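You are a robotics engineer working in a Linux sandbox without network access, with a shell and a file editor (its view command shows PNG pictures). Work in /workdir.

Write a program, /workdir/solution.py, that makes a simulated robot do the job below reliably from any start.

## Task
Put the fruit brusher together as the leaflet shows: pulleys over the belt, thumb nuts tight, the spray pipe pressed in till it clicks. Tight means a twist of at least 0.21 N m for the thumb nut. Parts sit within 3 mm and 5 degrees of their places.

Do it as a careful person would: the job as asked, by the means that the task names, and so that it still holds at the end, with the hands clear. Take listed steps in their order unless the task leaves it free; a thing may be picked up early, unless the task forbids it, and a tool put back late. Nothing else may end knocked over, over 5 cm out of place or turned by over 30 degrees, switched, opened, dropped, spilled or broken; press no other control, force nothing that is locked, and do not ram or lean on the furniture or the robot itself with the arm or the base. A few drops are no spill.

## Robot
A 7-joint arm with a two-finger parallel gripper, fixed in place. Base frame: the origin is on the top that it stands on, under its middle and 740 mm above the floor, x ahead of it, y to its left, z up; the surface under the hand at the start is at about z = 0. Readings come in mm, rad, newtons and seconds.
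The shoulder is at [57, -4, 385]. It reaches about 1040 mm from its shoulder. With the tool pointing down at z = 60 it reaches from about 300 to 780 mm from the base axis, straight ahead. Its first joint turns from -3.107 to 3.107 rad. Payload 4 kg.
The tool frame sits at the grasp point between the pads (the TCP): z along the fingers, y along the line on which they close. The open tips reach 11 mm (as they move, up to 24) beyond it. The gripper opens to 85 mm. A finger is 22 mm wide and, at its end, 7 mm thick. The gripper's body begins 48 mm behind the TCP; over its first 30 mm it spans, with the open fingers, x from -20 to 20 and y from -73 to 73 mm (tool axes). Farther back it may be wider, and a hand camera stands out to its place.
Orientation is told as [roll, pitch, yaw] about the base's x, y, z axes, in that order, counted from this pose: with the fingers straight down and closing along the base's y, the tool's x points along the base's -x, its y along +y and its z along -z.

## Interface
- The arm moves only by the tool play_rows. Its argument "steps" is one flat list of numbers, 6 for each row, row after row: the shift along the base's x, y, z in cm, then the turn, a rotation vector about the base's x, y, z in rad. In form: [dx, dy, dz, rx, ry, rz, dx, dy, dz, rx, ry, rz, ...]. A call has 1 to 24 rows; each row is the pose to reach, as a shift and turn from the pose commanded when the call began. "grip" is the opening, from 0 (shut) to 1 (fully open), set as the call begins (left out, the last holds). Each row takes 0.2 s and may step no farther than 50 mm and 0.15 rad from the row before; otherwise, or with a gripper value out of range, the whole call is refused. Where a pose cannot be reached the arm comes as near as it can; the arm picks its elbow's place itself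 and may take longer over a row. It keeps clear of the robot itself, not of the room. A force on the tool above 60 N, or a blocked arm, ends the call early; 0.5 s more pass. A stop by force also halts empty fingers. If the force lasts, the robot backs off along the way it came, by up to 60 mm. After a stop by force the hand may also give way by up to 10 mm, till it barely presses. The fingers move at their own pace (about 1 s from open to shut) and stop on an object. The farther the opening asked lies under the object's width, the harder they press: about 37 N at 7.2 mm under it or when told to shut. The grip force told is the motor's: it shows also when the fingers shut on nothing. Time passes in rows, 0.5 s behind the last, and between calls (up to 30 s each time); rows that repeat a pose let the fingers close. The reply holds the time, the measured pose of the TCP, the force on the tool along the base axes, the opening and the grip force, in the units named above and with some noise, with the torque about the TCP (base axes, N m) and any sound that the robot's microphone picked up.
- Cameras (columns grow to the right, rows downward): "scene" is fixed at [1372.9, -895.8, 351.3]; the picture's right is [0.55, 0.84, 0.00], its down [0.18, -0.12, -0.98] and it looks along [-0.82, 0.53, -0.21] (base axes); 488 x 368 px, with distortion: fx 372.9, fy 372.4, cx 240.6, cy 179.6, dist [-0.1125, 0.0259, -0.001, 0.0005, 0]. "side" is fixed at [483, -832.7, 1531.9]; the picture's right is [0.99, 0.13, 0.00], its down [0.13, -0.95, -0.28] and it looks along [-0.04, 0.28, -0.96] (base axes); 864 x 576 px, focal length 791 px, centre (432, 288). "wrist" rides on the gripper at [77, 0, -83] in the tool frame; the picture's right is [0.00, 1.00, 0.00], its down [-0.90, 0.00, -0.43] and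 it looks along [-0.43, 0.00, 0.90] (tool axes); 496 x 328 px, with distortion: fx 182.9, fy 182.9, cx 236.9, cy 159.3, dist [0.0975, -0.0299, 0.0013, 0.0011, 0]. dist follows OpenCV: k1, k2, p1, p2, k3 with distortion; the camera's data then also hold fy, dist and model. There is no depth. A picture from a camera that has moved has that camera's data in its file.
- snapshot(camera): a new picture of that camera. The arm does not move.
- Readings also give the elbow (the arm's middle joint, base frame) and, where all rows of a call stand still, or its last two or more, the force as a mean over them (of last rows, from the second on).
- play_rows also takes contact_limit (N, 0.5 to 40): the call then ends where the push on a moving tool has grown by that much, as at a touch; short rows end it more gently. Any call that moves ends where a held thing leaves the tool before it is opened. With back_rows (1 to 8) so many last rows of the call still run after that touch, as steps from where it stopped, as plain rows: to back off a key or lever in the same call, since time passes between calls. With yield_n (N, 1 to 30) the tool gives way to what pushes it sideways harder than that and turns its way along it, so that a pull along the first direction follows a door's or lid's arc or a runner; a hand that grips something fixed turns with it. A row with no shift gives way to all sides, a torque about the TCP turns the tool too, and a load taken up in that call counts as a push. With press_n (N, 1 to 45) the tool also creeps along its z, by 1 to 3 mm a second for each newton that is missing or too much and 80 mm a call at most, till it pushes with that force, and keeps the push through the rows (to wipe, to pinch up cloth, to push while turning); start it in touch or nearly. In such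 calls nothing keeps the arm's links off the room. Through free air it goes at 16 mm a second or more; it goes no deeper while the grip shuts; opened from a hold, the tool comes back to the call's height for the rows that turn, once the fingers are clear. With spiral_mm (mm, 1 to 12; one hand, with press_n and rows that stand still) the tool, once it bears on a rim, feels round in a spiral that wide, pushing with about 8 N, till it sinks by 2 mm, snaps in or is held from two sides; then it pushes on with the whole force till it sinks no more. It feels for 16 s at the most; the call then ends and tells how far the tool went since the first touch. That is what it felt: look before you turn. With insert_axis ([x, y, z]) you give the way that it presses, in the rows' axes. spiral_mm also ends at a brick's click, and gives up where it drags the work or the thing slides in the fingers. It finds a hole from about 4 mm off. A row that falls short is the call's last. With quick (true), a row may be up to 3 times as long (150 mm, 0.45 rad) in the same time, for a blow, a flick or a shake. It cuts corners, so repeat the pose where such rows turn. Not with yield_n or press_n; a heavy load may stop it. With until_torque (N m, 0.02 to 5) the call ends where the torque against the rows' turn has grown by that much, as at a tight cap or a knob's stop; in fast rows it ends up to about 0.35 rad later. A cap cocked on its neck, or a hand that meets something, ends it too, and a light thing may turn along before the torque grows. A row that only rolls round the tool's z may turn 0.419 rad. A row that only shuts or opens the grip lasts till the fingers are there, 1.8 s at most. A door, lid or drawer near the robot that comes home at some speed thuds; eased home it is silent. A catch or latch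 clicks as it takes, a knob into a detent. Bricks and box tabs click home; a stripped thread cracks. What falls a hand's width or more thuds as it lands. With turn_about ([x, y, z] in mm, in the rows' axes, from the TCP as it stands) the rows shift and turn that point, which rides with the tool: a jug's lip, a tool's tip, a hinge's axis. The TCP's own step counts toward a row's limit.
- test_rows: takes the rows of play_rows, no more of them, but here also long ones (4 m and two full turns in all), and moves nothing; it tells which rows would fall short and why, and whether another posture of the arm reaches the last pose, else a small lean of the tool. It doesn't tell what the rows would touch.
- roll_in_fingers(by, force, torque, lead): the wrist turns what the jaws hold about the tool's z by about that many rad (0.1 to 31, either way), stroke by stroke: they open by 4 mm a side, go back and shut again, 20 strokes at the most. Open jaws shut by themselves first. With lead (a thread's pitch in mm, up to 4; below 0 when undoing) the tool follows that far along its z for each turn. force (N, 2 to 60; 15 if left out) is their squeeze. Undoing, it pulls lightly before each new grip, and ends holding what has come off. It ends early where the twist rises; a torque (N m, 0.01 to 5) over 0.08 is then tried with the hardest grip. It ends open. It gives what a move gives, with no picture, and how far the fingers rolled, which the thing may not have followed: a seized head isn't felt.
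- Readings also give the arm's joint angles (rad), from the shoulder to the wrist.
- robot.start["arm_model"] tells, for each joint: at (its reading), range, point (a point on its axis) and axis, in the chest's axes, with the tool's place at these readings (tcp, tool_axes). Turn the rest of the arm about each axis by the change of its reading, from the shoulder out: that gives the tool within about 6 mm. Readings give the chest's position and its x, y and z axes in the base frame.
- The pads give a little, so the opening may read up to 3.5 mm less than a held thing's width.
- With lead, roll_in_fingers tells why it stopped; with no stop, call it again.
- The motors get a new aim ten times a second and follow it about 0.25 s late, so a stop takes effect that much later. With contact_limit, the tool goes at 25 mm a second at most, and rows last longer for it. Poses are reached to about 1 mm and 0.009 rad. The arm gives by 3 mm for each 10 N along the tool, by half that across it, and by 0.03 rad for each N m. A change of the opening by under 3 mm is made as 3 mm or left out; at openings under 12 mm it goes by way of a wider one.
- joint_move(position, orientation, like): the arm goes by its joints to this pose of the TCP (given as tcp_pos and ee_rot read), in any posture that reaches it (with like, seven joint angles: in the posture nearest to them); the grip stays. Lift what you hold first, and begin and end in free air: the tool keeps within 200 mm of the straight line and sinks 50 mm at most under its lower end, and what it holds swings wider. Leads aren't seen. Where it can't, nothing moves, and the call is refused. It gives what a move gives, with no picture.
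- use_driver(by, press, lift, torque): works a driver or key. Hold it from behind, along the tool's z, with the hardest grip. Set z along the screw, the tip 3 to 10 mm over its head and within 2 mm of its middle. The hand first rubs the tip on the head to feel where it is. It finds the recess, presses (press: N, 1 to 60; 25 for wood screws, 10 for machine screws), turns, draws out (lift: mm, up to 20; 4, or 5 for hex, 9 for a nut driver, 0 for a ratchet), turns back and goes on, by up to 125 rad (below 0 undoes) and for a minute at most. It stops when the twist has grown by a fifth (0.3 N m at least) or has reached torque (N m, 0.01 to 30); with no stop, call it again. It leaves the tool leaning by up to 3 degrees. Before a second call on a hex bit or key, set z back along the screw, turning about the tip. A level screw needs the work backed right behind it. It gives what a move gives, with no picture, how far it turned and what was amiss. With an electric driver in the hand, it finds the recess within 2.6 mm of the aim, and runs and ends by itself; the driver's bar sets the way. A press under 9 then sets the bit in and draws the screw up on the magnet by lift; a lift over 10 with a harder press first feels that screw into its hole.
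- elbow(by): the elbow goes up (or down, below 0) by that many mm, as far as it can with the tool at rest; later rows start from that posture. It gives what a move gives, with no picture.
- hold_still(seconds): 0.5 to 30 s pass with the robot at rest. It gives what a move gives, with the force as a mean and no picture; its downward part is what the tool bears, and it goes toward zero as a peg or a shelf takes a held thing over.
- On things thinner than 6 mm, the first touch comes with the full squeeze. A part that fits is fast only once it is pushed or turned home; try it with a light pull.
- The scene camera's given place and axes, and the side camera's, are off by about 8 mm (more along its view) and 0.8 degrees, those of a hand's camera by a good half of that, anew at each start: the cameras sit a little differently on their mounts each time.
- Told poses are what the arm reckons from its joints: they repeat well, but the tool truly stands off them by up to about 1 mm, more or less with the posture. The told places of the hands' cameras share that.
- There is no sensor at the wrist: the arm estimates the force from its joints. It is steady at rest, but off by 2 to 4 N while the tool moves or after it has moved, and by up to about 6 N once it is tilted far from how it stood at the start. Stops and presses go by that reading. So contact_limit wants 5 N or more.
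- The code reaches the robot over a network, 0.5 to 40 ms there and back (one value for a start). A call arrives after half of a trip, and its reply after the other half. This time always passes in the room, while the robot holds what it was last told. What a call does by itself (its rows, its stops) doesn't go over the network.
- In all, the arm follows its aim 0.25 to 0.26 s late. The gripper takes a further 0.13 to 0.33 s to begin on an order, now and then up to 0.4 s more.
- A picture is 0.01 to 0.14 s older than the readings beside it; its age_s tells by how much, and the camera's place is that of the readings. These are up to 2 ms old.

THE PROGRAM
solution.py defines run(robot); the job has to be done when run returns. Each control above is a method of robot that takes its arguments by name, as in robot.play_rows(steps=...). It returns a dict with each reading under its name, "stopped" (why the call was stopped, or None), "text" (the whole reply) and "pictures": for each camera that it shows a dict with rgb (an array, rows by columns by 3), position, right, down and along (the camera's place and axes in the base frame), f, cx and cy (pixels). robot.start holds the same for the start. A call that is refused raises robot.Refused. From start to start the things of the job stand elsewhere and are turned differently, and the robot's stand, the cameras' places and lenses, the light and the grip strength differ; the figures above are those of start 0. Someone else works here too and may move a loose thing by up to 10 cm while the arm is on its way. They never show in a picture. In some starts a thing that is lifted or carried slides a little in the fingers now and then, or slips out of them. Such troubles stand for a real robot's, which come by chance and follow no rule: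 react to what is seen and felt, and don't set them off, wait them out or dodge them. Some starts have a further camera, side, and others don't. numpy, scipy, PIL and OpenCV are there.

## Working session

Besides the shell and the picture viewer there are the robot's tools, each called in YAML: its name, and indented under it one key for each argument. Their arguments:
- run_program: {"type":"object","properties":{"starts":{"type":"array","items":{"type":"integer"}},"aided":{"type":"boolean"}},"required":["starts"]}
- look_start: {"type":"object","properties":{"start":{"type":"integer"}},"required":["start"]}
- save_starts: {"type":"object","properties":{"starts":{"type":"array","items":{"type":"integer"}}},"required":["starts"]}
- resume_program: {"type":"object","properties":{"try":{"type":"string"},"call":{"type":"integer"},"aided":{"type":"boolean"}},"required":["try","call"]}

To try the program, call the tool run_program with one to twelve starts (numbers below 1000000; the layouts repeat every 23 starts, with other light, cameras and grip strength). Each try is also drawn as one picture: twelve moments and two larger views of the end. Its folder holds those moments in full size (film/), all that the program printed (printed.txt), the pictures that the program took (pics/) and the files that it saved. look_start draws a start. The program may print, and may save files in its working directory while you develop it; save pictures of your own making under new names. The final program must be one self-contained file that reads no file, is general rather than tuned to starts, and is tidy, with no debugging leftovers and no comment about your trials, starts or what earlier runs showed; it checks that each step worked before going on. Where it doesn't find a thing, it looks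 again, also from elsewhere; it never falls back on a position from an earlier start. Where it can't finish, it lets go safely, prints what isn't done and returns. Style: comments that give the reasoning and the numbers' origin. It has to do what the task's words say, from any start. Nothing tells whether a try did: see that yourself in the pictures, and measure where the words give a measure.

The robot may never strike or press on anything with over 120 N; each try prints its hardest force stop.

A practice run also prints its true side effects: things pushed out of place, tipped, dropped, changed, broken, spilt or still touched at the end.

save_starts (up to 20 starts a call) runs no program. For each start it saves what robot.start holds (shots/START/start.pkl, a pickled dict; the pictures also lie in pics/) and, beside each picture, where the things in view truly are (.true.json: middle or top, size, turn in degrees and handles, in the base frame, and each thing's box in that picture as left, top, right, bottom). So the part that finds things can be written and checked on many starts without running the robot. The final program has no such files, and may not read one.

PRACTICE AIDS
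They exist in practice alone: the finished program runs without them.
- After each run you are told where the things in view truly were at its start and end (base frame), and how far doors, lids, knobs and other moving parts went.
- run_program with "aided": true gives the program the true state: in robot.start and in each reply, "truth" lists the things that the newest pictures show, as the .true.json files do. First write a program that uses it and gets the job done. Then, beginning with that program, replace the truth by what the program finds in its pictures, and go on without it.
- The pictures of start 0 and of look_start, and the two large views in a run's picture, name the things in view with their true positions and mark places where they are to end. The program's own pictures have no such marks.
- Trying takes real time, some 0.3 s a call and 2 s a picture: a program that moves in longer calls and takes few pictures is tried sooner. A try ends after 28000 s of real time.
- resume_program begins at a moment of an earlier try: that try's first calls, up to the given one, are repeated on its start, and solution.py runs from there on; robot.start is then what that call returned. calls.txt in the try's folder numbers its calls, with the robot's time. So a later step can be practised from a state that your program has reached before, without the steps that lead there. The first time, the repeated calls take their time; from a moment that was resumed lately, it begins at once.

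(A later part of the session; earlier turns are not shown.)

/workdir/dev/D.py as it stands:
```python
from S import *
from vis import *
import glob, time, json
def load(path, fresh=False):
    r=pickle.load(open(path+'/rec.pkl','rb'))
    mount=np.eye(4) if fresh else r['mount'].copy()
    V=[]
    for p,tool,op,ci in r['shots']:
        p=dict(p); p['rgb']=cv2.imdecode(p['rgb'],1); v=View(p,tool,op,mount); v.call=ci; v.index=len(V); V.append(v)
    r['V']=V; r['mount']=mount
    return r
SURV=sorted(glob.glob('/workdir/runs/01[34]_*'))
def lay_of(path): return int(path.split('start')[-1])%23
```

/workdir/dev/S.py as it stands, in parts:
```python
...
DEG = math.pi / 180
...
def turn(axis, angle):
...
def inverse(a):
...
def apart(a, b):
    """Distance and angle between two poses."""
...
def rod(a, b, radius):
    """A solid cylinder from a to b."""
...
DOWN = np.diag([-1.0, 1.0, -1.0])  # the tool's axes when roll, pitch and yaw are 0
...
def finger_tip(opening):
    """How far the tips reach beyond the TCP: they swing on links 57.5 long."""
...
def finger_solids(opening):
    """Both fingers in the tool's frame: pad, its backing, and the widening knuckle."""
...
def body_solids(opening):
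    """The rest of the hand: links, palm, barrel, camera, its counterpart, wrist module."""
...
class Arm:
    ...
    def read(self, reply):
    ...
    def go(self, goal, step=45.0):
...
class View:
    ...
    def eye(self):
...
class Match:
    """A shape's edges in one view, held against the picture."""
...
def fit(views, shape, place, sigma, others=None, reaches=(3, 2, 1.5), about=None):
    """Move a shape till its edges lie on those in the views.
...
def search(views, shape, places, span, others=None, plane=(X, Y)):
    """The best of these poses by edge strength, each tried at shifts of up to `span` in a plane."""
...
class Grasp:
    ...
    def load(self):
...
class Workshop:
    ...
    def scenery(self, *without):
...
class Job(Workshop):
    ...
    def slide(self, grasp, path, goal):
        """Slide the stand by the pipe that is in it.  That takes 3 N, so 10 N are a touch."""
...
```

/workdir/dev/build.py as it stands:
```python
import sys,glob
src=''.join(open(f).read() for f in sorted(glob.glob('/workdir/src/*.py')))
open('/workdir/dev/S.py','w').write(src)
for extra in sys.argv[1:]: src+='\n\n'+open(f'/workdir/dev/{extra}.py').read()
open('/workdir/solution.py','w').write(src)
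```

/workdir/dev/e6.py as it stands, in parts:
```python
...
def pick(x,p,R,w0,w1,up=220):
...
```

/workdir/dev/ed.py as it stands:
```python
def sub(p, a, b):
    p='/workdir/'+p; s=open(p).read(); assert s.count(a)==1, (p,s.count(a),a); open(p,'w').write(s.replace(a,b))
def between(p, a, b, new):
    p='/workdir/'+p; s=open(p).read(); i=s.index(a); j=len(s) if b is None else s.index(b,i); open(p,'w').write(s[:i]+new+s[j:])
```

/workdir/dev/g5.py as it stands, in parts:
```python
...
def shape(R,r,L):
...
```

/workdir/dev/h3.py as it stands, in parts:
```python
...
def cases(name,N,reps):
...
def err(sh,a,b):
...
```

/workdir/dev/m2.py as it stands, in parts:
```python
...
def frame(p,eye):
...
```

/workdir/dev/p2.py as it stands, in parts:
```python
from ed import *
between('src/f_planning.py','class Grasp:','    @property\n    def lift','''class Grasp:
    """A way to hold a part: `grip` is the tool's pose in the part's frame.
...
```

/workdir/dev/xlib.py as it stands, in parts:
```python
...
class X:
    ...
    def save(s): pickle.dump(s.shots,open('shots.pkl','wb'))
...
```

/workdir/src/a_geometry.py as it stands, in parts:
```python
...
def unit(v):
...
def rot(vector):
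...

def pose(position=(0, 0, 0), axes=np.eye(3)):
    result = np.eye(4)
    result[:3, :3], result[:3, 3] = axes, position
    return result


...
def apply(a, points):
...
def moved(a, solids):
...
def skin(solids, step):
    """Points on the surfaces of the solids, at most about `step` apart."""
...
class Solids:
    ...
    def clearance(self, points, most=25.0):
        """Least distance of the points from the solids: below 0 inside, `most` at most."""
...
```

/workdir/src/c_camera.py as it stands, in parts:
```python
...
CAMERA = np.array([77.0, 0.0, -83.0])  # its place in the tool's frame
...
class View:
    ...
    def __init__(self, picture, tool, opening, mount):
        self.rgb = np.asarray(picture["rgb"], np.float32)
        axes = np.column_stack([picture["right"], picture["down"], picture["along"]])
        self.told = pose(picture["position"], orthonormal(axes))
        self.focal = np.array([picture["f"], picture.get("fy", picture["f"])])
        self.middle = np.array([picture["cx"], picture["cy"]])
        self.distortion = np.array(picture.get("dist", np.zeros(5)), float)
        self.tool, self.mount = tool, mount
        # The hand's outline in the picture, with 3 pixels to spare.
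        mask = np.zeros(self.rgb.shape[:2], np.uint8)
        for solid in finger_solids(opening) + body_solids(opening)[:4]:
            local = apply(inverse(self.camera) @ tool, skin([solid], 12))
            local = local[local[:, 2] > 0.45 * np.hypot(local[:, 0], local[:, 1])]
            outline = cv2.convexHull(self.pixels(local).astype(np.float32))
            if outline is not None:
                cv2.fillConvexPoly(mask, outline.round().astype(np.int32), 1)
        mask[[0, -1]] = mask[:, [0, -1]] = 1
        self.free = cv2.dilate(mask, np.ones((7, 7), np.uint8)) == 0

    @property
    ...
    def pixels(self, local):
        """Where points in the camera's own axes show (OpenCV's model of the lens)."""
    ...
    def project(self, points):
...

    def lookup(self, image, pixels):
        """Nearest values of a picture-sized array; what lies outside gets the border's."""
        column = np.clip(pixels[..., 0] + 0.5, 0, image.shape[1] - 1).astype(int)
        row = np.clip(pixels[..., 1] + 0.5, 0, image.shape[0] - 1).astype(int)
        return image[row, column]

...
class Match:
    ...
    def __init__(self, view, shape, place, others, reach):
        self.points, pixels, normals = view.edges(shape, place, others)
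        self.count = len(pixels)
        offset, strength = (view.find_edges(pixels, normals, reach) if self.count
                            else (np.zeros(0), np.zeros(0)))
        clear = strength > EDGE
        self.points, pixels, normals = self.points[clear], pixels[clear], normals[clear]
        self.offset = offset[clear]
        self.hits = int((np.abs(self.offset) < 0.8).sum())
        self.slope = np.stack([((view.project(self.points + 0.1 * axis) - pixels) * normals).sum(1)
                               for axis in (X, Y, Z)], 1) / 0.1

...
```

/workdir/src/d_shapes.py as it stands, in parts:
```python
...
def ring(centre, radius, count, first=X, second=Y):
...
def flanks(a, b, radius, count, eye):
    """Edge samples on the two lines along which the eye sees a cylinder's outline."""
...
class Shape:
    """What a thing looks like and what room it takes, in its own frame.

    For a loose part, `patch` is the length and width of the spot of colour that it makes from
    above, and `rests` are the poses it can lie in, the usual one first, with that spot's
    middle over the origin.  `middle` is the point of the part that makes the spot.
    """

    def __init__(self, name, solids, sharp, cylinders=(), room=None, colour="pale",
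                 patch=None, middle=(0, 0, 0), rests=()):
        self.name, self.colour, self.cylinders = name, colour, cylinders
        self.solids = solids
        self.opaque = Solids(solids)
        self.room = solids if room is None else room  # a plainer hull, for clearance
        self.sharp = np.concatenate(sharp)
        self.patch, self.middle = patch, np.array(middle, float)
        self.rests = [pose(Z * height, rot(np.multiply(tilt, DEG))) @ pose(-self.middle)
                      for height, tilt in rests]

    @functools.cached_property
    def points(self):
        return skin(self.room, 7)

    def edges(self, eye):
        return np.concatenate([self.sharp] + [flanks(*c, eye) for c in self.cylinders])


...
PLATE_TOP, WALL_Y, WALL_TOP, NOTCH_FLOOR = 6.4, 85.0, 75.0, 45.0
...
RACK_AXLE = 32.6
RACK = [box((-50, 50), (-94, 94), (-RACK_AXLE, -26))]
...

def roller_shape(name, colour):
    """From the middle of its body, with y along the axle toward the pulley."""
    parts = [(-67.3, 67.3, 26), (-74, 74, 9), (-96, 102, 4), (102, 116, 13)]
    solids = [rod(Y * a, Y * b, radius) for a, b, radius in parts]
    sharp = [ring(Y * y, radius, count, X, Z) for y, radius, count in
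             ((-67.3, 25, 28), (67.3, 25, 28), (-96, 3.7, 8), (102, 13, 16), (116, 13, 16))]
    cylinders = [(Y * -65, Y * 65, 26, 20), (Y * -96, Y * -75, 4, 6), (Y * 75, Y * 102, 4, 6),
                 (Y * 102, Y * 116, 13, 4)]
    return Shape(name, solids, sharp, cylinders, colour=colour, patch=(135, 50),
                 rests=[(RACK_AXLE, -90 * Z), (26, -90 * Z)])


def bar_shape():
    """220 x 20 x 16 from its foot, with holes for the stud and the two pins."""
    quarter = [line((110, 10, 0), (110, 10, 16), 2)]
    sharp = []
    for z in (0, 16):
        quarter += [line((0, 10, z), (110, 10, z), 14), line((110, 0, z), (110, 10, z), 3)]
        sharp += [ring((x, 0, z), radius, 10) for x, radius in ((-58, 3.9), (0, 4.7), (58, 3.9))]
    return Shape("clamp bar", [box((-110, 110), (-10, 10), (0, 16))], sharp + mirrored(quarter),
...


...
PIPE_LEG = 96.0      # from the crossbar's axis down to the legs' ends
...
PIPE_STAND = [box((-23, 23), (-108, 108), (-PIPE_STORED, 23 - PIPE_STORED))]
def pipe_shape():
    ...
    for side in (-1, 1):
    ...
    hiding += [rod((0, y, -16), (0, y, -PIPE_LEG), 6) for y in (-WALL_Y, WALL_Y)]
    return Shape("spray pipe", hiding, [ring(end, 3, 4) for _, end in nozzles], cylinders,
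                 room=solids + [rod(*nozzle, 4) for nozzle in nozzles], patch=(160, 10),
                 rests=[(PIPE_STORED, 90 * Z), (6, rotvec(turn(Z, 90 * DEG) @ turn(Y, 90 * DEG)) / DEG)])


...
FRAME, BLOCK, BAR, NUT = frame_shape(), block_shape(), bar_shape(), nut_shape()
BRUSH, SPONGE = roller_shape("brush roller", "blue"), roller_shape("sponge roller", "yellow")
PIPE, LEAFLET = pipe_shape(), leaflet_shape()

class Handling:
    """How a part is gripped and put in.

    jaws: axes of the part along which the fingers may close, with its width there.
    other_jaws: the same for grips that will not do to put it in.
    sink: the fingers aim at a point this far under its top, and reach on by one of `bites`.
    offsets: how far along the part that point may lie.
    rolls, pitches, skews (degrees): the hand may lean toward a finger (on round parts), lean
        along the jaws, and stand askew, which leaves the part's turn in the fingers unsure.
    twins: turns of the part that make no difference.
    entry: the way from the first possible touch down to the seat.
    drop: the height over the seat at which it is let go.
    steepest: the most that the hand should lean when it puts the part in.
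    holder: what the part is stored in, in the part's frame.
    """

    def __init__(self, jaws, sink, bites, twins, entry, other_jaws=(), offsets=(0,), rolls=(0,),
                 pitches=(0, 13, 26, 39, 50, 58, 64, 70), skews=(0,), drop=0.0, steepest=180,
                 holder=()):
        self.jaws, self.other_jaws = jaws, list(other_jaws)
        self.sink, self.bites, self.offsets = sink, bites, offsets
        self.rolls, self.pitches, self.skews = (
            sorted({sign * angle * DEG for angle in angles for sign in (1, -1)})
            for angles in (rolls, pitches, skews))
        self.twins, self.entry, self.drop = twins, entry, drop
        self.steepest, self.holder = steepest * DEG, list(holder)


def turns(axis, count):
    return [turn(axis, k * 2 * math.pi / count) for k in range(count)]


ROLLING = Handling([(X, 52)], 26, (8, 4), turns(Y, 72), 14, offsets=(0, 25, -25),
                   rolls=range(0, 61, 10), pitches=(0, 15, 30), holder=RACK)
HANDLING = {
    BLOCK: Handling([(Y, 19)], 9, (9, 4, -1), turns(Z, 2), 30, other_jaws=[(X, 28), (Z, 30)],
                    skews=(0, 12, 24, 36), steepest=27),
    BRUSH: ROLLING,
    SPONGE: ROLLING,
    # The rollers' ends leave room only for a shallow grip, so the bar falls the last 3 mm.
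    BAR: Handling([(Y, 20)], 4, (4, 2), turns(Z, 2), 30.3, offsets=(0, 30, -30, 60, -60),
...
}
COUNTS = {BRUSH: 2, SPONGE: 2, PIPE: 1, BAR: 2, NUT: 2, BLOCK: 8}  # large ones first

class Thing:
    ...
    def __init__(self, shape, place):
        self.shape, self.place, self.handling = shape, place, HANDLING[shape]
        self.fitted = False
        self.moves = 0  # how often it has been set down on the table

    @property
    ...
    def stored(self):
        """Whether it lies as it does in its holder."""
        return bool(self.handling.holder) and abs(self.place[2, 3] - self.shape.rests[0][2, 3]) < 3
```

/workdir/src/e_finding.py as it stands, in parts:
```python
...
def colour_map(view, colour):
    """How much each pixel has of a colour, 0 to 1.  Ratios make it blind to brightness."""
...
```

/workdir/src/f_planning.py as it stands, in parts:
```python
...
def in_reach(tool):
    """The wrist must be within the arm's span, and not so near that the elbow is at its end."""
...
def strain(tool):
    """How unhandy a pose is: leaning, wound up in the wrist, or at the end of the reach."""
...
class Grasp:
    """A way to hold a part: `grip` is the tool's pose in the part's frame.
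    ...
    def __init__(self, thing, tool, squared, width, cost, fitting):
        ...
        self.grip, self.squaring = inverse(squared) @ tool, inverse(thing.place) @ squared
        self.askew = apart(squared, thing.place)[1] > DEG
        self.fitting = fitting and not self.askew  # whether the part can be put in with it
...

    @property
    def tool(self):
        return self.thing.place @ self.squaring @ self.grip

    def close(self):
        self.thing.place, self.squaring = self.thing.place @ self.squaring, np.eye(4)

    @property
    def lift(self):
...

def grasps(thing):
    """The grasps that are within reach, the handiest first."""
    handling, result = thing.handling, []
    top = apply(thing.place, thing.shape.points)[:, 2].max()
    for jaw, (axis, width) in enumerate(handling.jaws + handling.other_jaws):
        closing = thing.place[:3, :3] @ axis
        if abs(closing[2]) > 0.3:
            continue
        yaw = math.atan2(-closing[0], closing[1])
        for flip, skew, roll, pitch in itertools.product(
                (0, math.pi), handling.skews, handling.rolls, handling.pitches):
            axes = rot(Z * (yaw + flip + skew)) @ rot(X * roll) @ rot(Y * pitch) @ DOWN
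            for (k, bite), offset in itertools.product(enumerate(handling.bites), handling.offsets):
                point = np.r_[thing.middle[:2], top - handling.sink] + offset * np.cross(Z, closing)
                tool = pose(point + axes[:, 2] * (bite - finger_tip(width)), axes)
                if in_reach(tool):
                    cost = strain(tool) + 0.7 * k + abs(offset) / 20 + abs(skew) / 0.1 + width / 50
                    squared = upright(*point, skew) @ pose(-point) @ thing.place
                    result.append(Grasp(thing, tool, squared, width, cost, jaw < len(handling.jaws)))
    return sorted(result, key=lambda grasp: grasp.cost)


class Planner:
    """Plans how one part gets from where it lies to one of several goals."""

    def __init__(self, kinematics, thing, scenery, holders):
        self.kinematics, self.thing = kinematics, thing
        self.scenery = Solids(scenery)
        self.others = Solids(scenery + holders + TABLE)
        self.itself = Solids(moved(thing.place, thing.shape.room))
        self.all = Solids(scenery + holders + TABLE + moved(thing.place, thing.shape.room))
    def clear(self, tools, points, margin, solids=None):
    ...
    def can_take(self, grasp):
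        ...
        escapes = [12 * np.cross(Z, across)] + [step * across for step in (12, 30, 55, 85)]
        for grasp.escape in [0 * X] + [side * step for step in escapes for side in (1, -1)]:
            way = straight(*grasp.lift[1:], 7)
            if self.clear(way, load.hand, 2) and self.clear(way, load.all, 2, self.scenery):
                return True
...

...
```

```bash
cd /workdir/dev; cat > p3.py <<'E'
from ed import *
sub('src/d_shapes.py','''    middle over the origin.  `middle` is the point of the part that makes the spot.
''','''    middle over the origin.  `middle` is the point of the part that makes the spot.
    `fine` edges are too small to count from more than 210 away.
''')
sub('src/d_shapes.py','''    def __init__(self, name, solids, sharp, cylinders=(), room=None, colour="pale",
                 patch=None, middle=(0, 0, 0), rests=()):
        self.name, self.colour, self.cylinders = name, colour, cylinders''','''    def __init__(self, name, solids, sharp, cylinders=(), fine=(), room=None, colour="pale",
                 patch=None, middle=(0, 0, 0), rests=()):
        self.name, self.colour, self.cylinders, self.fine = name, colour, cylinders, fine''')
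sub('src/d_shapes.py','''        return np.concatenate([self.sharp] + [flanks(*c, eye) for c in self.cylinders])''','''        near = [edge for edge in self.fine if np.linalg.norm(edge[0, :3] - eye) < 210]
        return np.concatenate([self.sharp] + near + [flanks(*c, eye) for c in self.cylinders])''')
between('src/d_shapes.py','def roller_shape','def bar_shape','''def roller_shape(name, colour):
    """From the middle of its body, with y along the axle toward the pulley."""
    parts = [(-67.3, 67.3, 26), (-73.7, 73.7, 8), (-95.7, 102, 4), (102, 116, 13)]
    solids = [rod(Y * a, Y * b, radius) for a, b, radius in parts]
    sharp = [ring(Y * y, radius, count, X, Z) for y, radius, count in
             ((-67.3, 25, 28), (67.3, 25, 28), (-95.7, 4, 8), (102, 13, 16), (116, 13, 16))]
    cylinders = [(Y * -65, Y * 65, 26, 20), (Y * -96, Y * -75, 4, 6), (Y * 75, Y * 102, 4, 6),
                 (Y * 102, Y * 116, 13, 4)]
    # The black hubs and the axle's tip tell the place along the axle, as no ring of a brush does.
    fine = [ring(Y * y, radius, 20, X, Z) for y, radius in
            ((-95.7, 4), (-73.7, 4), (73.7, 4), (-67.4, 12.3), (67.4, 12.3))]
    return Shape(name, solids, sharp, cylinders, fine, colour=colour, patch=(135, 50),
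                 rests=[(RACK_AXLE, -90 * Z), (26, -90 * Z)])


''')
sub('src/d_shapes.py','''    return Shape("spray pipe", hiding, [ring(end, 3, 4) for _, end in nozzles], cylinders,
''','''    ends = [ring((0, y, 1 - PIPE_LEG), 5.8, 24) for y in (-WALL_Y, WALL_Y)]
    return Shape("spray pipe", hiding, [ring(end, 3, 4) for _, end in nozzles], cylinders, ends,
''')
E
python p3.py; python build.py rec r_job; cat > h5.py <<'E'
from h3 import *
def q(v,sh,p):
    m=Match(v,sh,p,None,1.5); return m.hits,m.count,np.exp(-m.offset**2/.72).sum()
def hyp(view,shape,pads,expected,roll,sig):
    tool=view.tool
    seen,share=fit([view],shape,expected,(0.8,0.8,0.6,roll,0.01,0.004),about=pads)
    fits=[]
    for middle,span in ((0,4),(0,9),(-16,9),(16,9)):
        turned=[pads@turn(Y,(middle+a)*DEG)@inverse(pads)@expected for a in range(-8,9,2)]
        start=search([view],shape,turned,span,plane=(tool[:3,0],tool[:3,2]))
        fits.append(fit([view],shape,start,sig,about=pads)[0])
    return [seen]+fits
if __name__=='__main__':
  name=sys.argv[1]; out=[]
  for run,i,v,sh,pads,true,exps in cases(name,30,4):
    roll=0.02 if sh is PIPE else 0.003
    true=fit([v],sh,true,(0.8,0.8,0.6,roll,0.01,0.004),about=pads)[0]
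    for k,e in enumerate(exps):
        H=hyp(v,sh,pads,e,roll,(3,0.8,3,roll,0.05,0.004))
        out.append([(k,)+err(sh,h,true)+q(v,sh,h)+(apart(inverse(pads)@h@inverse(e)@pads,np.eye(4))) for h in H])
  np.save(f'hyp_{name}.npy',np.array(out))
E
cat > h6.py <<'E'
import numpy as np
for name in 'bear brush sponge clamp thumb spray'.split():
    A=np.load(f'hyp_{name}.npy'); k=A[:,0,0]; n=len(A); r=np.arange(n)
    def rep(tag,pick):
        e=A[r,pick]; print(f'  {tag:14s} noslide: taken {np.mean(pick[k==0]>0):.2f} xy>1.5 {np.mean(e[k==0,1]>1.5):.2f} z>3 {np.mean(e[k==0,2]>3):.2f} | slide xy>1.5 {np.mean(e[k>0,1]>1.5):.2f} xy>3 {np.mean(e[k>0,1]>3):.2f} z>3 {np.mean(e[k>0,2]>3):.2f}')
    share=A[...,3]/np.maximum(A[...,4],25); print(name,'share',np.percentile(share[k==0,0],[10,50]).round(2))
    rep('oracle',(A[...,1]+.5*A[...,2]).argmin(1))
    b=1+(share**2*A[...,4])[:,1:].argmax(1); s,bt=share[:,0],share[r,b]
    rep('now',np.where((bt>np.maximum(s+.1,.72))&((bt>.85)|(s<.58)),b,0))
    Q=A[...,5]/np.maximum(A[...,4],A[:,:1,4]).clip(25)
    for pen in (0.1,):
      for m in (0.03,0.06,0.1):
        Qp=Q-pen*((A[...,6]/12)**2+(A[...,7]/.35)**2); b=1+Qp[:,1:].argmax(1)
        rep(f'q {pen} {m}',np.where(Qp[r,b]>Q[:,0]+m,b,0))
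E
(for n in bear brush sponge; do python h5.py $n; done &) ; for n in clamp thumb spray; do python h5.py $n; done; sleep 12; python h6.py
```

```text
bear share [0.83 0.94]
  oracle         noslide: taken 0.00 xy>1.5 0.00 z>3 0.00 | slide xy>1.5 0.00 xy>3 0.00 z>3 0.00
  now            noslide: taken 0.03 xy>1.5 0.00 z>3 0.00 | slide xy>1.5 0.12 xy>3 0.01 z>3 0.08
  q 0.1 0.03     noslide: taken 0.03 xy>1.5 0.00 z>3 0.00 | slide xy>1.5 0.04 xy>3 0.04 z>3 0.04
  q 0.1 0.06     noslide: taken 0.00 xy>1.5 0.00 z>3 0.00 | slide xy>1.5 0.06 xy>3 0.04 z>3 0.04
  q 0.1 0.1      noslide: taken 0.00 xy>1.5 0.00 z>3 0.00 | slide xy>1.5 0.06 xy>3 0.04 z>3 0.04
brush share [0.52 0.61]
  oracle         noslide: taken 0.00 xy>1.5 0.00 z>3 0.00 | slide xy>1.5 0.50 xy>3 0.16 z>3 0.33
  now            noslide: taken 0.07 xy>1.5 0.00 z>3 0.03 | slide xy>1.5 0.77 xy>3 0.50 z>3 0.67
  q 0.1 0.03     noslide: taken 0.63 xy>1.5 0.37 z>3 0.27 | slide xy>1.5 0.58 xy>3 0.24 z>3 0.47
  q 0.1 0.06     noslide: taken 0.47 xy>1.5 0.27 z>3 0.20 | slide xy>1.5 0.58 xy>3 0.24 z>3 0.47
  q 0.1 0.1      noslide: taken 0.17 xy>1.5 0.07 z>3 0.07 | slide xy>1.5 0.58 xy>3 0.29 z>3 0.49
sponge share [0.69 0.8 ]
  oracle         noslide: taken 0.00 xy>1.5 0.00 z>3 0.00 | slide xy>1.5 0.06 xy>3 0.01 z>3 0.01
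  now            noslide: taken 0.00 xy>1.5 0.00 z>3 0.00 | slide xy>1.5 0.28 xy>3 0.21 z>3 0.26
  q 0.1 0.03     noslide: taken 0.03 xy>1.5 0.03 z>3 0.00 | slide xy>1.5 0.07 xy>3 0.03 z>3 0.02
  q 0.1 0.06     noslide: taken 0.03 xy>1.5 0.03 z>3 0.00 | slide xy>1.5 0.08 xy>3 0.04 z>3 0.06
  q 0.1 0.1      noslide: taken 0.00 xy>1.5 0.00 z>3 0.00 | slide xy>1.5 0.10 xy>3 0.04 z>3 0.08
clamp share [0.91 0.95]
  oracle         noslide: taken 0.00 xy>1.5 0.00 z>3 0.00 | slide xy>1.5 0.00 xy>3 0.00 z>3 0.00
  now            noslide: taken 0.00 xy>1.5 0.00 z>3 0.00 | slide xy>1.5 0.01 xy>3 0.00 z>3 0.00
  q 0.1 0.03     noslide: taken 0.00 xy>1.5 0.00 z>3 0.00 | slide xy>1.5 0.00 xy>3 0.00 z>3 0.00
  q 0.1 0.06     noslide: taken 0.00 xy>1.5 0.00 z>3 0.00 | slide xy>1.5 0.00 xy>3 0.00 z>3 0.00
  q 0.1 0.1      noslide: taken 0.00 xy>1.5 0.00 z>3 0.00 | slide xy>1.5 0.00 xy>3 0.00 z>3 0.00
thumb share [0.75 0.89]
  oracle         noslide: taken 0.00 xy>1.5 0.00 z>3 0.00 | slide xy>1.5 0.00 xy>3 0.00 z>3 0.00
  now            noslide: taken 0.03 xy>1.5 0.03 z>3 0.00 | slide xy>1.5 0.10 xy>3 0.03 z>3 0.01
  q 0.1 0.03     noslide: taken 0.10 xy>1.5 0.00 z>3 0.00 | slide xy>1.5 0.00 xy>3 0.00 z>3 0.00
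  q 0.1 0.06     noslide: taken 0.03 xy>1.5 0.00 z>3 0.00 | slide xy>1.5 0.01 xy>3 0.00 z>3 0.00
  q 0.1 0.1      noslide: taken 0.00 xy>1.5 0.00 z>3 0.00 | slide xy>1.5 0.03 xy>3 0.01 z>3 0.00
spray share [0.82 0.87]
  oracle         noslide: taken 0.00 xy>1.5 0.00 z>3 0.00 | slide xy>1.5 0.31 xy>3 0.21 z>3 0.21
  now            noslide: taken 0.00 xy>1.5 0.00 z>3 0.00 | slide xy>1.5 0.42 xy>3 0.31 z>3 0.33
  q 0.1 0.03     noslide: taken 0.00 xy>1.5 0.00 z>3 0.00 | slide xy>1.5 0.33 xy>3 0.23 z>3 0.23
  q 0.1 0.06     noslide: taken 0.00 xy>1.5 0.00 z>3 0.00 | slide xy>1.5 0.33 xy>3 0.21 z>3 0.29
  q 0.1 0.1      noslide: taken 0.00 xy>1.5 0.00 z>3 0.00 | slide xy>1.5 0.40 xy>3 0.27 z>3 0.38
```

```bash
cd /workdir/dev; grep -A7 "v71 .*held" ../runs/018_start244/log.txt | cut -c1-130;  cat > h7.py <<'E'
import numpy as np, pickle
np.set_printoptions(precision=2,suppress=True,linewidth=200)
for name in 'bear brush sponge clamp thumb spray'.split():
    A=np.load(f'hyp_{name}.npy'); k=A[:,0,0]; n=len(A); r=np.arange(n)
    Q=A[...,5]/np.maximum(A[...,4],A[:,:1,4]).clip(25); Qp=Q-.1*((A[...,6]/12)**2+(A[...,7]/.35)**2); b=1+Qp[:,1:].argmax(1); g=Qp[r,b]-Q[:,0]
    print(name,'noslide gain top',np.sort(g[k==0])[-5:],'slide(>2mm) gain pct',np.percentile(g[(k>0)&(A[:,0,1]>2)],[10,25,50]),'Q',np.percentile(Q[k==0,0],[5,50]))
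H=[o for o in pickle.load(open('held.pkl','rb')) if o[2].startswith('spray')]
for i,o in enumerate(H): print(o[0],(np.linalg.inv(o[3])@o[5])[:3,2],A[r,b][4*i:4*i+4,1].round(1),A[r,b][4*i:4*i+4,2].round(1),g[4*i:4*i+4],A[4*i:4*i+4,:,1].min(1).round(1))
E
python h7.py
```

```text
458s c274 v71   held 0.53 [-0.4 -0.4  0.4 -0.5 -0.   0. ] slid 0.74 [-0.4 -9.3  0.5 -0.1  0.   0.1] SLID
458s c274 v71   frame 0.86 [-0.7 -0.4 -0.3 -0.  -0.   0. ]
459s c276 v72   held 0.53 [-0.1 -0.1  0.3  0.2 -0.   0.1] slid 0.54 [ 0.1  3.9  1.9  2.3 -0.   0. ] 
459s c276 v72   frame 0.86 [-0.5 -0.4 -0.2 -0.1 -0.   0. ]
462s c278 v72   insert 0 [ 2.3 -2.3 10. ] [-0.4, 0.5, 1.2] 
470s c279 v72    STOP stopped in row 4: it sank and bears again, or is held from two sides; the commanded pose is now the measured
470s c279 v72   spiral 0 [ 4.8 -4.5 -0.7] [-1.9, 1.2, 1.3] ['the tool went since the first touch: [1.6, -1.8, -10.0]']
473s c282 v73   frame 0.77 [-0.6 -0.6 -0.4 -0.1  0.  -0. ]
bear noslide gain top [0.02 0.02 0.02 0.02 0.04] slide(>2mm) gain pct [0.12 0.17 0.26] Q [0.74 0.86]
brush noslide gain top [0.11 0.11 0.12 0.13 0.14] slide(>2mm) gain pct [0.02 0.13 0.21] Q [0.47 0.55]
sponge noslide gain top [0.01 0.01 0.01 0.03 0.08] slide(>2mm) gain pct [0.14 0.23 0.3 ] Q [0.56 0.72]
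clamp noslide gain top [0.01 0.01 0.01 0.01 0.01] slide(>2mm) gain pct [0.24 0.28 0.34] Q [0.84 0.89]
thumb noslide gain top [0.03 0.03 0.04 0.06 0.08] slide(>2mm) gain pct [0.2  0.26 0.37] Q [0.64 0.84]
spray noslide gain top [0.01 0.02 0.02 0.02 0.03] slide(>2mm) gain pct [0.05 0.1  0.19] Q [0.7  0.82]
/017_start10 [ 0.43 -0.5  -0.75] [0.1 0.1 0.1 0.1] [0.7 0.7 0.5 0.5] [0.02 0.43 0.04 0.11] [0.  0.1 0.1 0.1]
/017_start11 [-0.5  -0.   -0.87] [0.2 0.2 0.2 0.1] [0.4 0.3 0.4 0.5] [0.02 0.29 0.25 0.09] [0.  0.2 0.2 0.1]
/017_start17 [-0.35 -0.   -0.94] [4.6 4.7 5.9 6.9] [ 4.4  3.4  6.5 11.7] [-0.11  0.17  0.16  0.  ] [0.  4.7 4.5 3.8]
s/017_start3 [-0.35 -0.   -0.94] [5.7 4.3 4.3 4.2] [7.7 3.9 4.8 4.4] [-0.12  0.27  0.29  0.13] [0.  4.1 4.1 4.2]
s/017_start7 [-0.48  0.26 -0.84] [0.3 0.6 0.6 0.5] [0.9 1.4 1.6 1.5] [0.   0.47 0.39 0.4 ] [0.  0.4 0.4 0.5]
s/017_start8 [-0.33 -0.01 -0.94] [0.4 0.3 4.2 0.4] [2.1 1.5 2.4 2.2] [-0.01  0.1   0.06  0.19] [0.  0.3 2.2 0.1]
018_start230 [-0.33 -0.   -0.94] [0.5 0.3 0.3 0.4] [1.1 0.5 0.6 0.8] [0.02 0.25 0.03 0.19] [0.  0.3 0.3 0.4]
018_start231 [-0.48  0.26 -0.84] [0.1 0.  0.1 0.1] [0.3 0.1 0.4 0.3] [0.03 0.15 0.35 0.32] [0.  0.  0.1 0.1]
018_start232 [-0.33 -0.   -0.94] [0.3 0.6 1.  0.3] [1.  1.8 3.2 0.8] [-0.02  0.13  0.11  0.23] [0.  0.6 1.  0.3]
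018_start235 [-0.18  0.   -0.98] [2.4 3.3 2.1 2.8] [4.1 6.2 4.4 8.4] [-0.    0.15  0.07  0.09] [0.  2.7 2.1 2.8]
018_start236 [-0.17  0.   -0.98] [0.7 0.9 3.7 0.7] [1.3 1.3 2.  1.3] [-0.01  0.07  0.05  0.03] [0.  0.9 1.8 0.7]
018_start244 [-0.33  0.25 -0.91] [0.2 0.1 0.1 0.2] [0.6 0.3 0.2 0.5] [-0.02  0.06  0.25  0.22] [0.  0.1 0.1 0.2]
018_start245 [-0.48  0.26 -0.84] [0.2 0.1 0.2 0.1] [0.3 0.1 0.2 0.1] [-0.    0.38  0.43  0.11] [0.  0.1 0.2 0.1]
018_start246 [-0.16 -0.   -0.99] [3.  2.8 6.4 2.5] [4.5 4.2 6.4 3. ] [-0.1  -0.07  0.02  0.1 ] [0.  0.1 6.3 2.5]
018_start249 [-0.34 -0.01 -0.94] [2.  2.  0.3 2.1] [2.1 2.4 1.3 2.4] [-0.05  0.26  0.09  0.31] [0.  2.  0.3 2.1]
018_start251 [-0.35 -0.   -0.94] [0.2 0.2 0.2 0.2] [1.8 1.7 1.8 2. ] [0.01 0.1  0.4  0.3 ] [0.  0.2 0.2 0.2]
```

```bash
cd /workdir/dev; cat > p4.py <<'E'
from ed import *
# ---- camera: merit
sub('src/c_camera.py','''        self.hits = int((np.abs(self.offset) < 0.8).sum())
''','''        self.hits = int((np.abs(self.offset) < 0.8).sum())
        self.merit = np.exp(-0.5 * (self.offset / 0.6) ** 2).sum()  # hits, counted smoothly
''')
sub('src/c_camera.py','''        # The hand's outline in the picture, with 3 pixels to spare.
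        mask = np.zeros(self.rgb.shape[:2], np.uint8)
        for solid in finger_solids(opening) + body_solids(opening)[:4]:
            local = apply(inverse(self.camera) @ tool, skin([solid], 12))
            local = local[local[:, 2] > 0.45 * np.hypot(local[:, 0], local[:, 1])]
            outline = cv2.convexHull(self.pixels(local).astype(np.float32))
            if outline is not None:
                cv2.fillConvexPoly(mask, outline.round().astype(np.int32), 1)
        mask[[0, -1]] = mask[:, [0, -1]] = 1
        self.free = cv2.dilate(mask, np.ones((7, 7), np.uint8)) == 0
''','''        # What the hand and the border leave free, with 3 pixels to spare.
        mask = self.covered(moved(tool, finger_solids(opening) + body_solids(opening)[:4]))
        mask[[0, -1]] = mask[:, [0, -1]] = 1
        self.free = cv2.dilate(mask, np.ones((7, 7), np.uint8)) == 0
''')
sub('src/c_camera.py','''    def lookup(self, image, pixels):''','''    def covered(self, solids):
        """A mask of the pixels that these solids cover."""
        mask = np.zeros(self.rgb.shape[:2], np.uint8)
        for solid in solids:
            local = apply(inverse(self.camera), skin([solid], 12))
            local = local[local[:, 2] > 0.45 * np.hypot(local[:, 0], local[:, 1])]
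            outline = cv2.convexHull(self.pixels(local).astype(np.float32))
            if outline is not None:
                cv2.fillConvexPoly(mask, outline.round().astype(np.int32), 1)
        return mask

    def lookup(self, image, pixels):''')
# ---- finder for fallen parts
s=open('/workdir/src/e_finding.py').read()
s+='''

def find_fallen(views, shape, near, known, alike):
    """The pose and share of a part that has fallen onto other things, at any height and tilt.

    Many poses climb toward covering the part's colour in every view, and the edges judge them.
    Where known solids that are `alike` in colour show, or the hand, a pixel says nothing.
    """
    random = np.random.default_rng(0)
    points = random.choice(skin(shape.solids, 4), 60) - shape.middle
    maps = [np.where(view.free, colour_map(view, shape.colour) * (1 - 0.6 * view.covered(alike)), 0.3)
            for view in views]

    def cover(middles, axes, blur):
        placed = middles[:, None] + points @ axes.transpose(0, 2, 1)
        return sum(view.lookup(cv2.GaussianBlur(image, (0, 0), blur), view.project(placed)).mean(1)
                   for view, image in zip(views, maps))

    middles = near * [1, 1, 0] + random.uniform((-160, -160, 5), (160, 160, 125), (30000, 3))
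    axes = Rotation.from_quat(random.normal(size=(30000, 4))).as_matrix()
    best = np.argsort(-cover(middles, axes, 3))[:400]
    middles, axes = middles[best], axes[best]
    size = np.linalg.norm(points, axis=1).max()
    for step in np.geomspace(12, 0.6, 200):
        spin = Rotation.from_rotvec(random.normal(0, step / size, middles.shape)).as_matrix()
        trial = middles + random.normal(0, step / 2, middles.shape), spin @ axes
        better = cover(*trial, 0.5 + step / 4) > cover(middles, axes, 0.5 + step / 4)
        middles[better], axes[better] = trial[0][better], trial[1][better]
    fits = []
    for i in np.argsort(-cover(middles, axes, 0.5)):
        place = pose(middles[i], axes[i]) @ pose(-shape.middle)
        if len(fits) < 120 and known.clearance(apply(place, shape.core)) > -6:
            fits.append(fit(views, shape, place, (6, 6, 6, 0.3, 0.3, 0.3), known, (4, 4, 3, 2, 1.5)))
    # It must lie on something, and not in it.
    fits = [(place, share) for place, share in fits
            if known.clearance(apply(place, shape.points)) < 4 and known.clearance(apply(place, shape.core)) > -6]
    return max(fits, key=lambda pair: pair[1], default=(None, 0))
'''
open('/workdir/src/e_finding.py','w').write(s)
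sub('src/d_shapes.py','''    def edges(self, eye):''','''    @functools.cached_property
    def core(self):
        """Points well inside the part, where nothing else can be."""
        return self.middle + 0.8 * (self.points - self.middle)

    def edges(self, eye):''')
between('src/d_shapes.py','    @property\n    def core(self):\n        """Points well inside the part, where nothing else can be."""\n        shape','    @property\n    def stored','')
sub('src/d_shapes.py','''        self.fitted = False
''','''        self.fitted = False
        self.perched = False  # whether it has fallen onto other things
''')
sub('src/d_shapes.py','''        return bool(self.handling.holder) and abs(self.place[2, 3] - self.shape.rests[0][2, 3]) < 3''','''        return (bool(self.handling.holder) and not self.perched
                and abs(self.place[2, 3] - self.shape.rests[0][2, 3]) < 3)

    def twin(self, place, toward=None):
        """Of the poses that look like this one, the one nearest to the part's own or another."""
        toward = self.place if toward is None else toward
        return min((place @ twin for twin in self.handling.twins),
                   key=lambda twin: apart(twin, toward)[1])''')
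# ---- handling
between('src/d_shapes.py','class Handling:','COUNTS =','''class Handling:
    """How a part is gripped and put in.

    jaws: axes of the part along which the fingers may close, with its width there.  A round
        part has no such axis: the fingers close across its length.
    other_jaws: the same for grips that will not do to put it in.
    sink: the fingers aim at a point this far under its top, and reach on by one of `bites`.
    length, offsets: the part's long axis, and how far along it that point may lie.
    rolls, pitches, skews (degrees): the hand may lean toward a finger (on round parts), lean
        along the jaws, and stand askew.
    twins: turns of the part that make no difference.
    ups: axes of the part that may point up when it lies on the table.
    entry: the way from the first possible touch down to the seat.
    drop: the height over the seat at which it is let go.
    steepest: the most that the hand should lean when it puts the part in.
    eye: how far off the part's middle the camera should be, along x and y, to see it well.
    holder: what the part is stored in, in the part's frame.
    """

    def __init__(self, jaws, sink, bites, twins, entry, other_jaws=(), ups=(), length=Y,
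                 offsets=(0,), rolls=(0,), pitches=(0, 13, 26, 39, 50, 58, 64, 70), skews=(0,),
                 drop=0.0, steepest=180, eye=(0, 0), holder=()):
        self.jaws, self.other_jaws, self.ups = jaws, list(other_jaws), ups
        self.sink, self.bites, self.length, self.offsets = sink, bites, length, offsets
        self.rolls, self.pitches, self.skews = (
            sorted({sign * angle * DEG for angle in angles for sign in (1, -1)})
            for angles in (rolls, pitches, skews))
        self.twins, self.entry, self.drop = twins, entry, drop
        self.steepest, self.eye, self.holder = steepest * DEG, np.array(eye), list(holder)


def turns(axis, count):
    return [turn(axis, k * 2 * math.pi / count) for k in range(count)]


FLATS = [twin[:3, 0] for twin in turns(Z, 8)]
ROLLING = Handling([(None, 52)], 26, (8, 4), turns(Y, 72), 14, offsets=(0, 25, -25),
                   rolls=range(0, 61, 10), pitches=(0, 15, 30), holder=RACK)
HANDLING = {
    BLOCK: Handling([(Y, 19)], 9, (9, 4, -1), turns(Z, 2), 30, other_jaws=[(X, 28), (Z, 30)],
                    ups=(Z, -Z, X, -X, Y, -Y), skews=(0, 12, 24, 36), steepest=27),
    BRUSH: ROLLING,
    SPONGE: ROLLING,
    # The rollers' ends leave room only for a shallow grip, so the bar falls the last 3 mm.
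    BAR: Handling([(Y, 20)], 4, (4, 2), turns(Z, 2), 30.3, other_jaws=[(Z, 16)], ups=(Z, -Z, Y, -Y),
                  length=X, offsets=(0, 30, -30, 60, -60), skews=(0, 12), drop=3, steepest=14),
    # The nut slides over the stud's tip and meets the thread 7 mm above the bar.
    NUT: Handling([(flat, 29.7) for flat in FLATS[:4]], 7, (7, 3), turns(Z, 8), 14.3,
                  other_jaws=[(Z, 23)], ups=[Z, -Z] + FLATS, skews=(0, 12), drop=7, steepest=1),
    # The fingers go between two nozzles.  From straight above, the crossbar would hide the legs.
    PIPE: Handling([(None, 12)], 6, (7.5, 3.5), turns(Z, 2), PIPE_LEG - 74, ups=(X, -X),
                   offsets=(23, -23), rolls=range(0, 61, 10), pitches=(0, 15, 30, 45),
                   eye=(35, 120), holder=PIPE_STAND),
}
''')
sub('src/a_geometry.py','''def pose(position''','''def arc(a, b):
    """The least turn that takes the direction a to the direction b."""
    axis = np.cross(a, b)
    sine = np.linalg.norm(axis)
    return rot(axis * math.atan2(sine, a @ b) / max(sine, 1e-9))


def pose(position''')
between('src/f_planning.py','def grasps(thing):','class Planner:','''def grasps(thing):
    """The grasps that are within reach, the handiest first."""
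    handling, result = thing.handling, []
    points, length = apply(thing.place, thing.shape.points), thing.place[:3, :3] @ handling.length
    for (jaw, (axis, width)), offset in itertools.product(
            enumerate(handling.jaws + handling.other_jaws), handling.offsets):
        across = unit(np.cross(length, Z + 1e-6)) if axis is None else thing.place[:3, :3] @ axis
        if abs(across[2]) > 0.45:
            continue
        point = thing.middle + offset * length
        if axis is not None:
            point[2] = points[np.linalg.norm((points - point)[:, :2], axis=1) < 20, 2].max()
            point[2] -= handling.sink
        for skew in handling.skews:
            closing = rot(Z * skew) @ unit(across * [1, 1, 0])
            squared = pose(point, arc(across, closing)) @ pose(-point) @ thing.place
            yaw = math.atan2(-closing[0], closing[1])
            for flip, roll, pitch, (k, bite) in itertools.product(
                    (0, math.pi), handling.rolls, handling.pitches, enumerate(handling.bites)):
                axes = rot(Z * (yaw + flip)) @ rot(X * roll) @ rot(Y * pitch) @ DOWN
                tool = pose(point + axes[:, 2] * (bite - finger_tip(width)), axes)
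                if in_reach(tool):
                    eye = np.abs(apply(inverse(squared) @ tool, CAMERA)[:2])
                    cost = (strain(tool) + 0.7 * k + abs(offset) / 20 + abs(skew) / 0.1 + width / 50
                            + np.maximum(handling.eye - eye, 0).sum() / 8)
                    result.append(Grasp(thing, tool, squared, width, cost, jaw < len(handling.jaws)))
    return sorted(result, key=lambda grasp: grasp.cost)


''')
sub('src/f_planning.py','apart(squared, thing.place)[1] > DEG','apart(squared, thing.place)[1] > 4 * DEG')
sub('src/f_planning.py','''        for grasp.escape in [0 * X]''','''        room = min(2, self.scenery.clearance(apply(grasp.tool, load.all)) - 0.1)
        for grasp.escape in [0 * X]''')
sub('src/f_planning.py','self.clear(way, load.all, 2, self.scenery)','self.clear(way, load.all, room, self.scenery)')
sub('src/f_planning.py','''        self.thing.place, self.squaring = self.thing.place @ self.squaring, np.eye(4)
''','''        self.thing.place, self.squaring = self.thing.place @ self.squaring, np.eye(4)
        self.thing.perched = False
''')
sub('src/d_shapes.py','''    sink: the fingers aim at a point this far under its top, and reach on by one of `bites`.''','''    sink: the fingers aim this far under its top (at a round part's axis), and reach on by one
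        of `bites`.''')
E
python p4.py; python build.py; grep -n "core" ../src/*.py
```

```text
../src/d_shapes.py:60:    def core(self):
../src/e_finding.py:76:        score = (cv2.blur(turned, inner) - cv2.blur(turned, outer)) / (1 - share)
../src/e_finding.py:77:        score = cv2.warpAffine(score, warp, (width, height), flags=cv2.WARP_INVERSE_MAP | 1)
../src/e_finding.py:78:        best_yaw[score > best] = yaw
../src/e_finding.py:79:        best = np.maximum(best, score)
../src/e_finding.py:278:        if len(fits) < 120 and known.clearance(apply(place, shape.core)) > -6:
../src/e_finding.py:282:            if known.clearance(apply(place, shape.points)) < 4 and known.clearance(apply(place, shape.core)) > -6]
../src/g_workshop.py:144:                if not self.missing(shape) or self.background(shape).clearance(thing.core) < 0:
```

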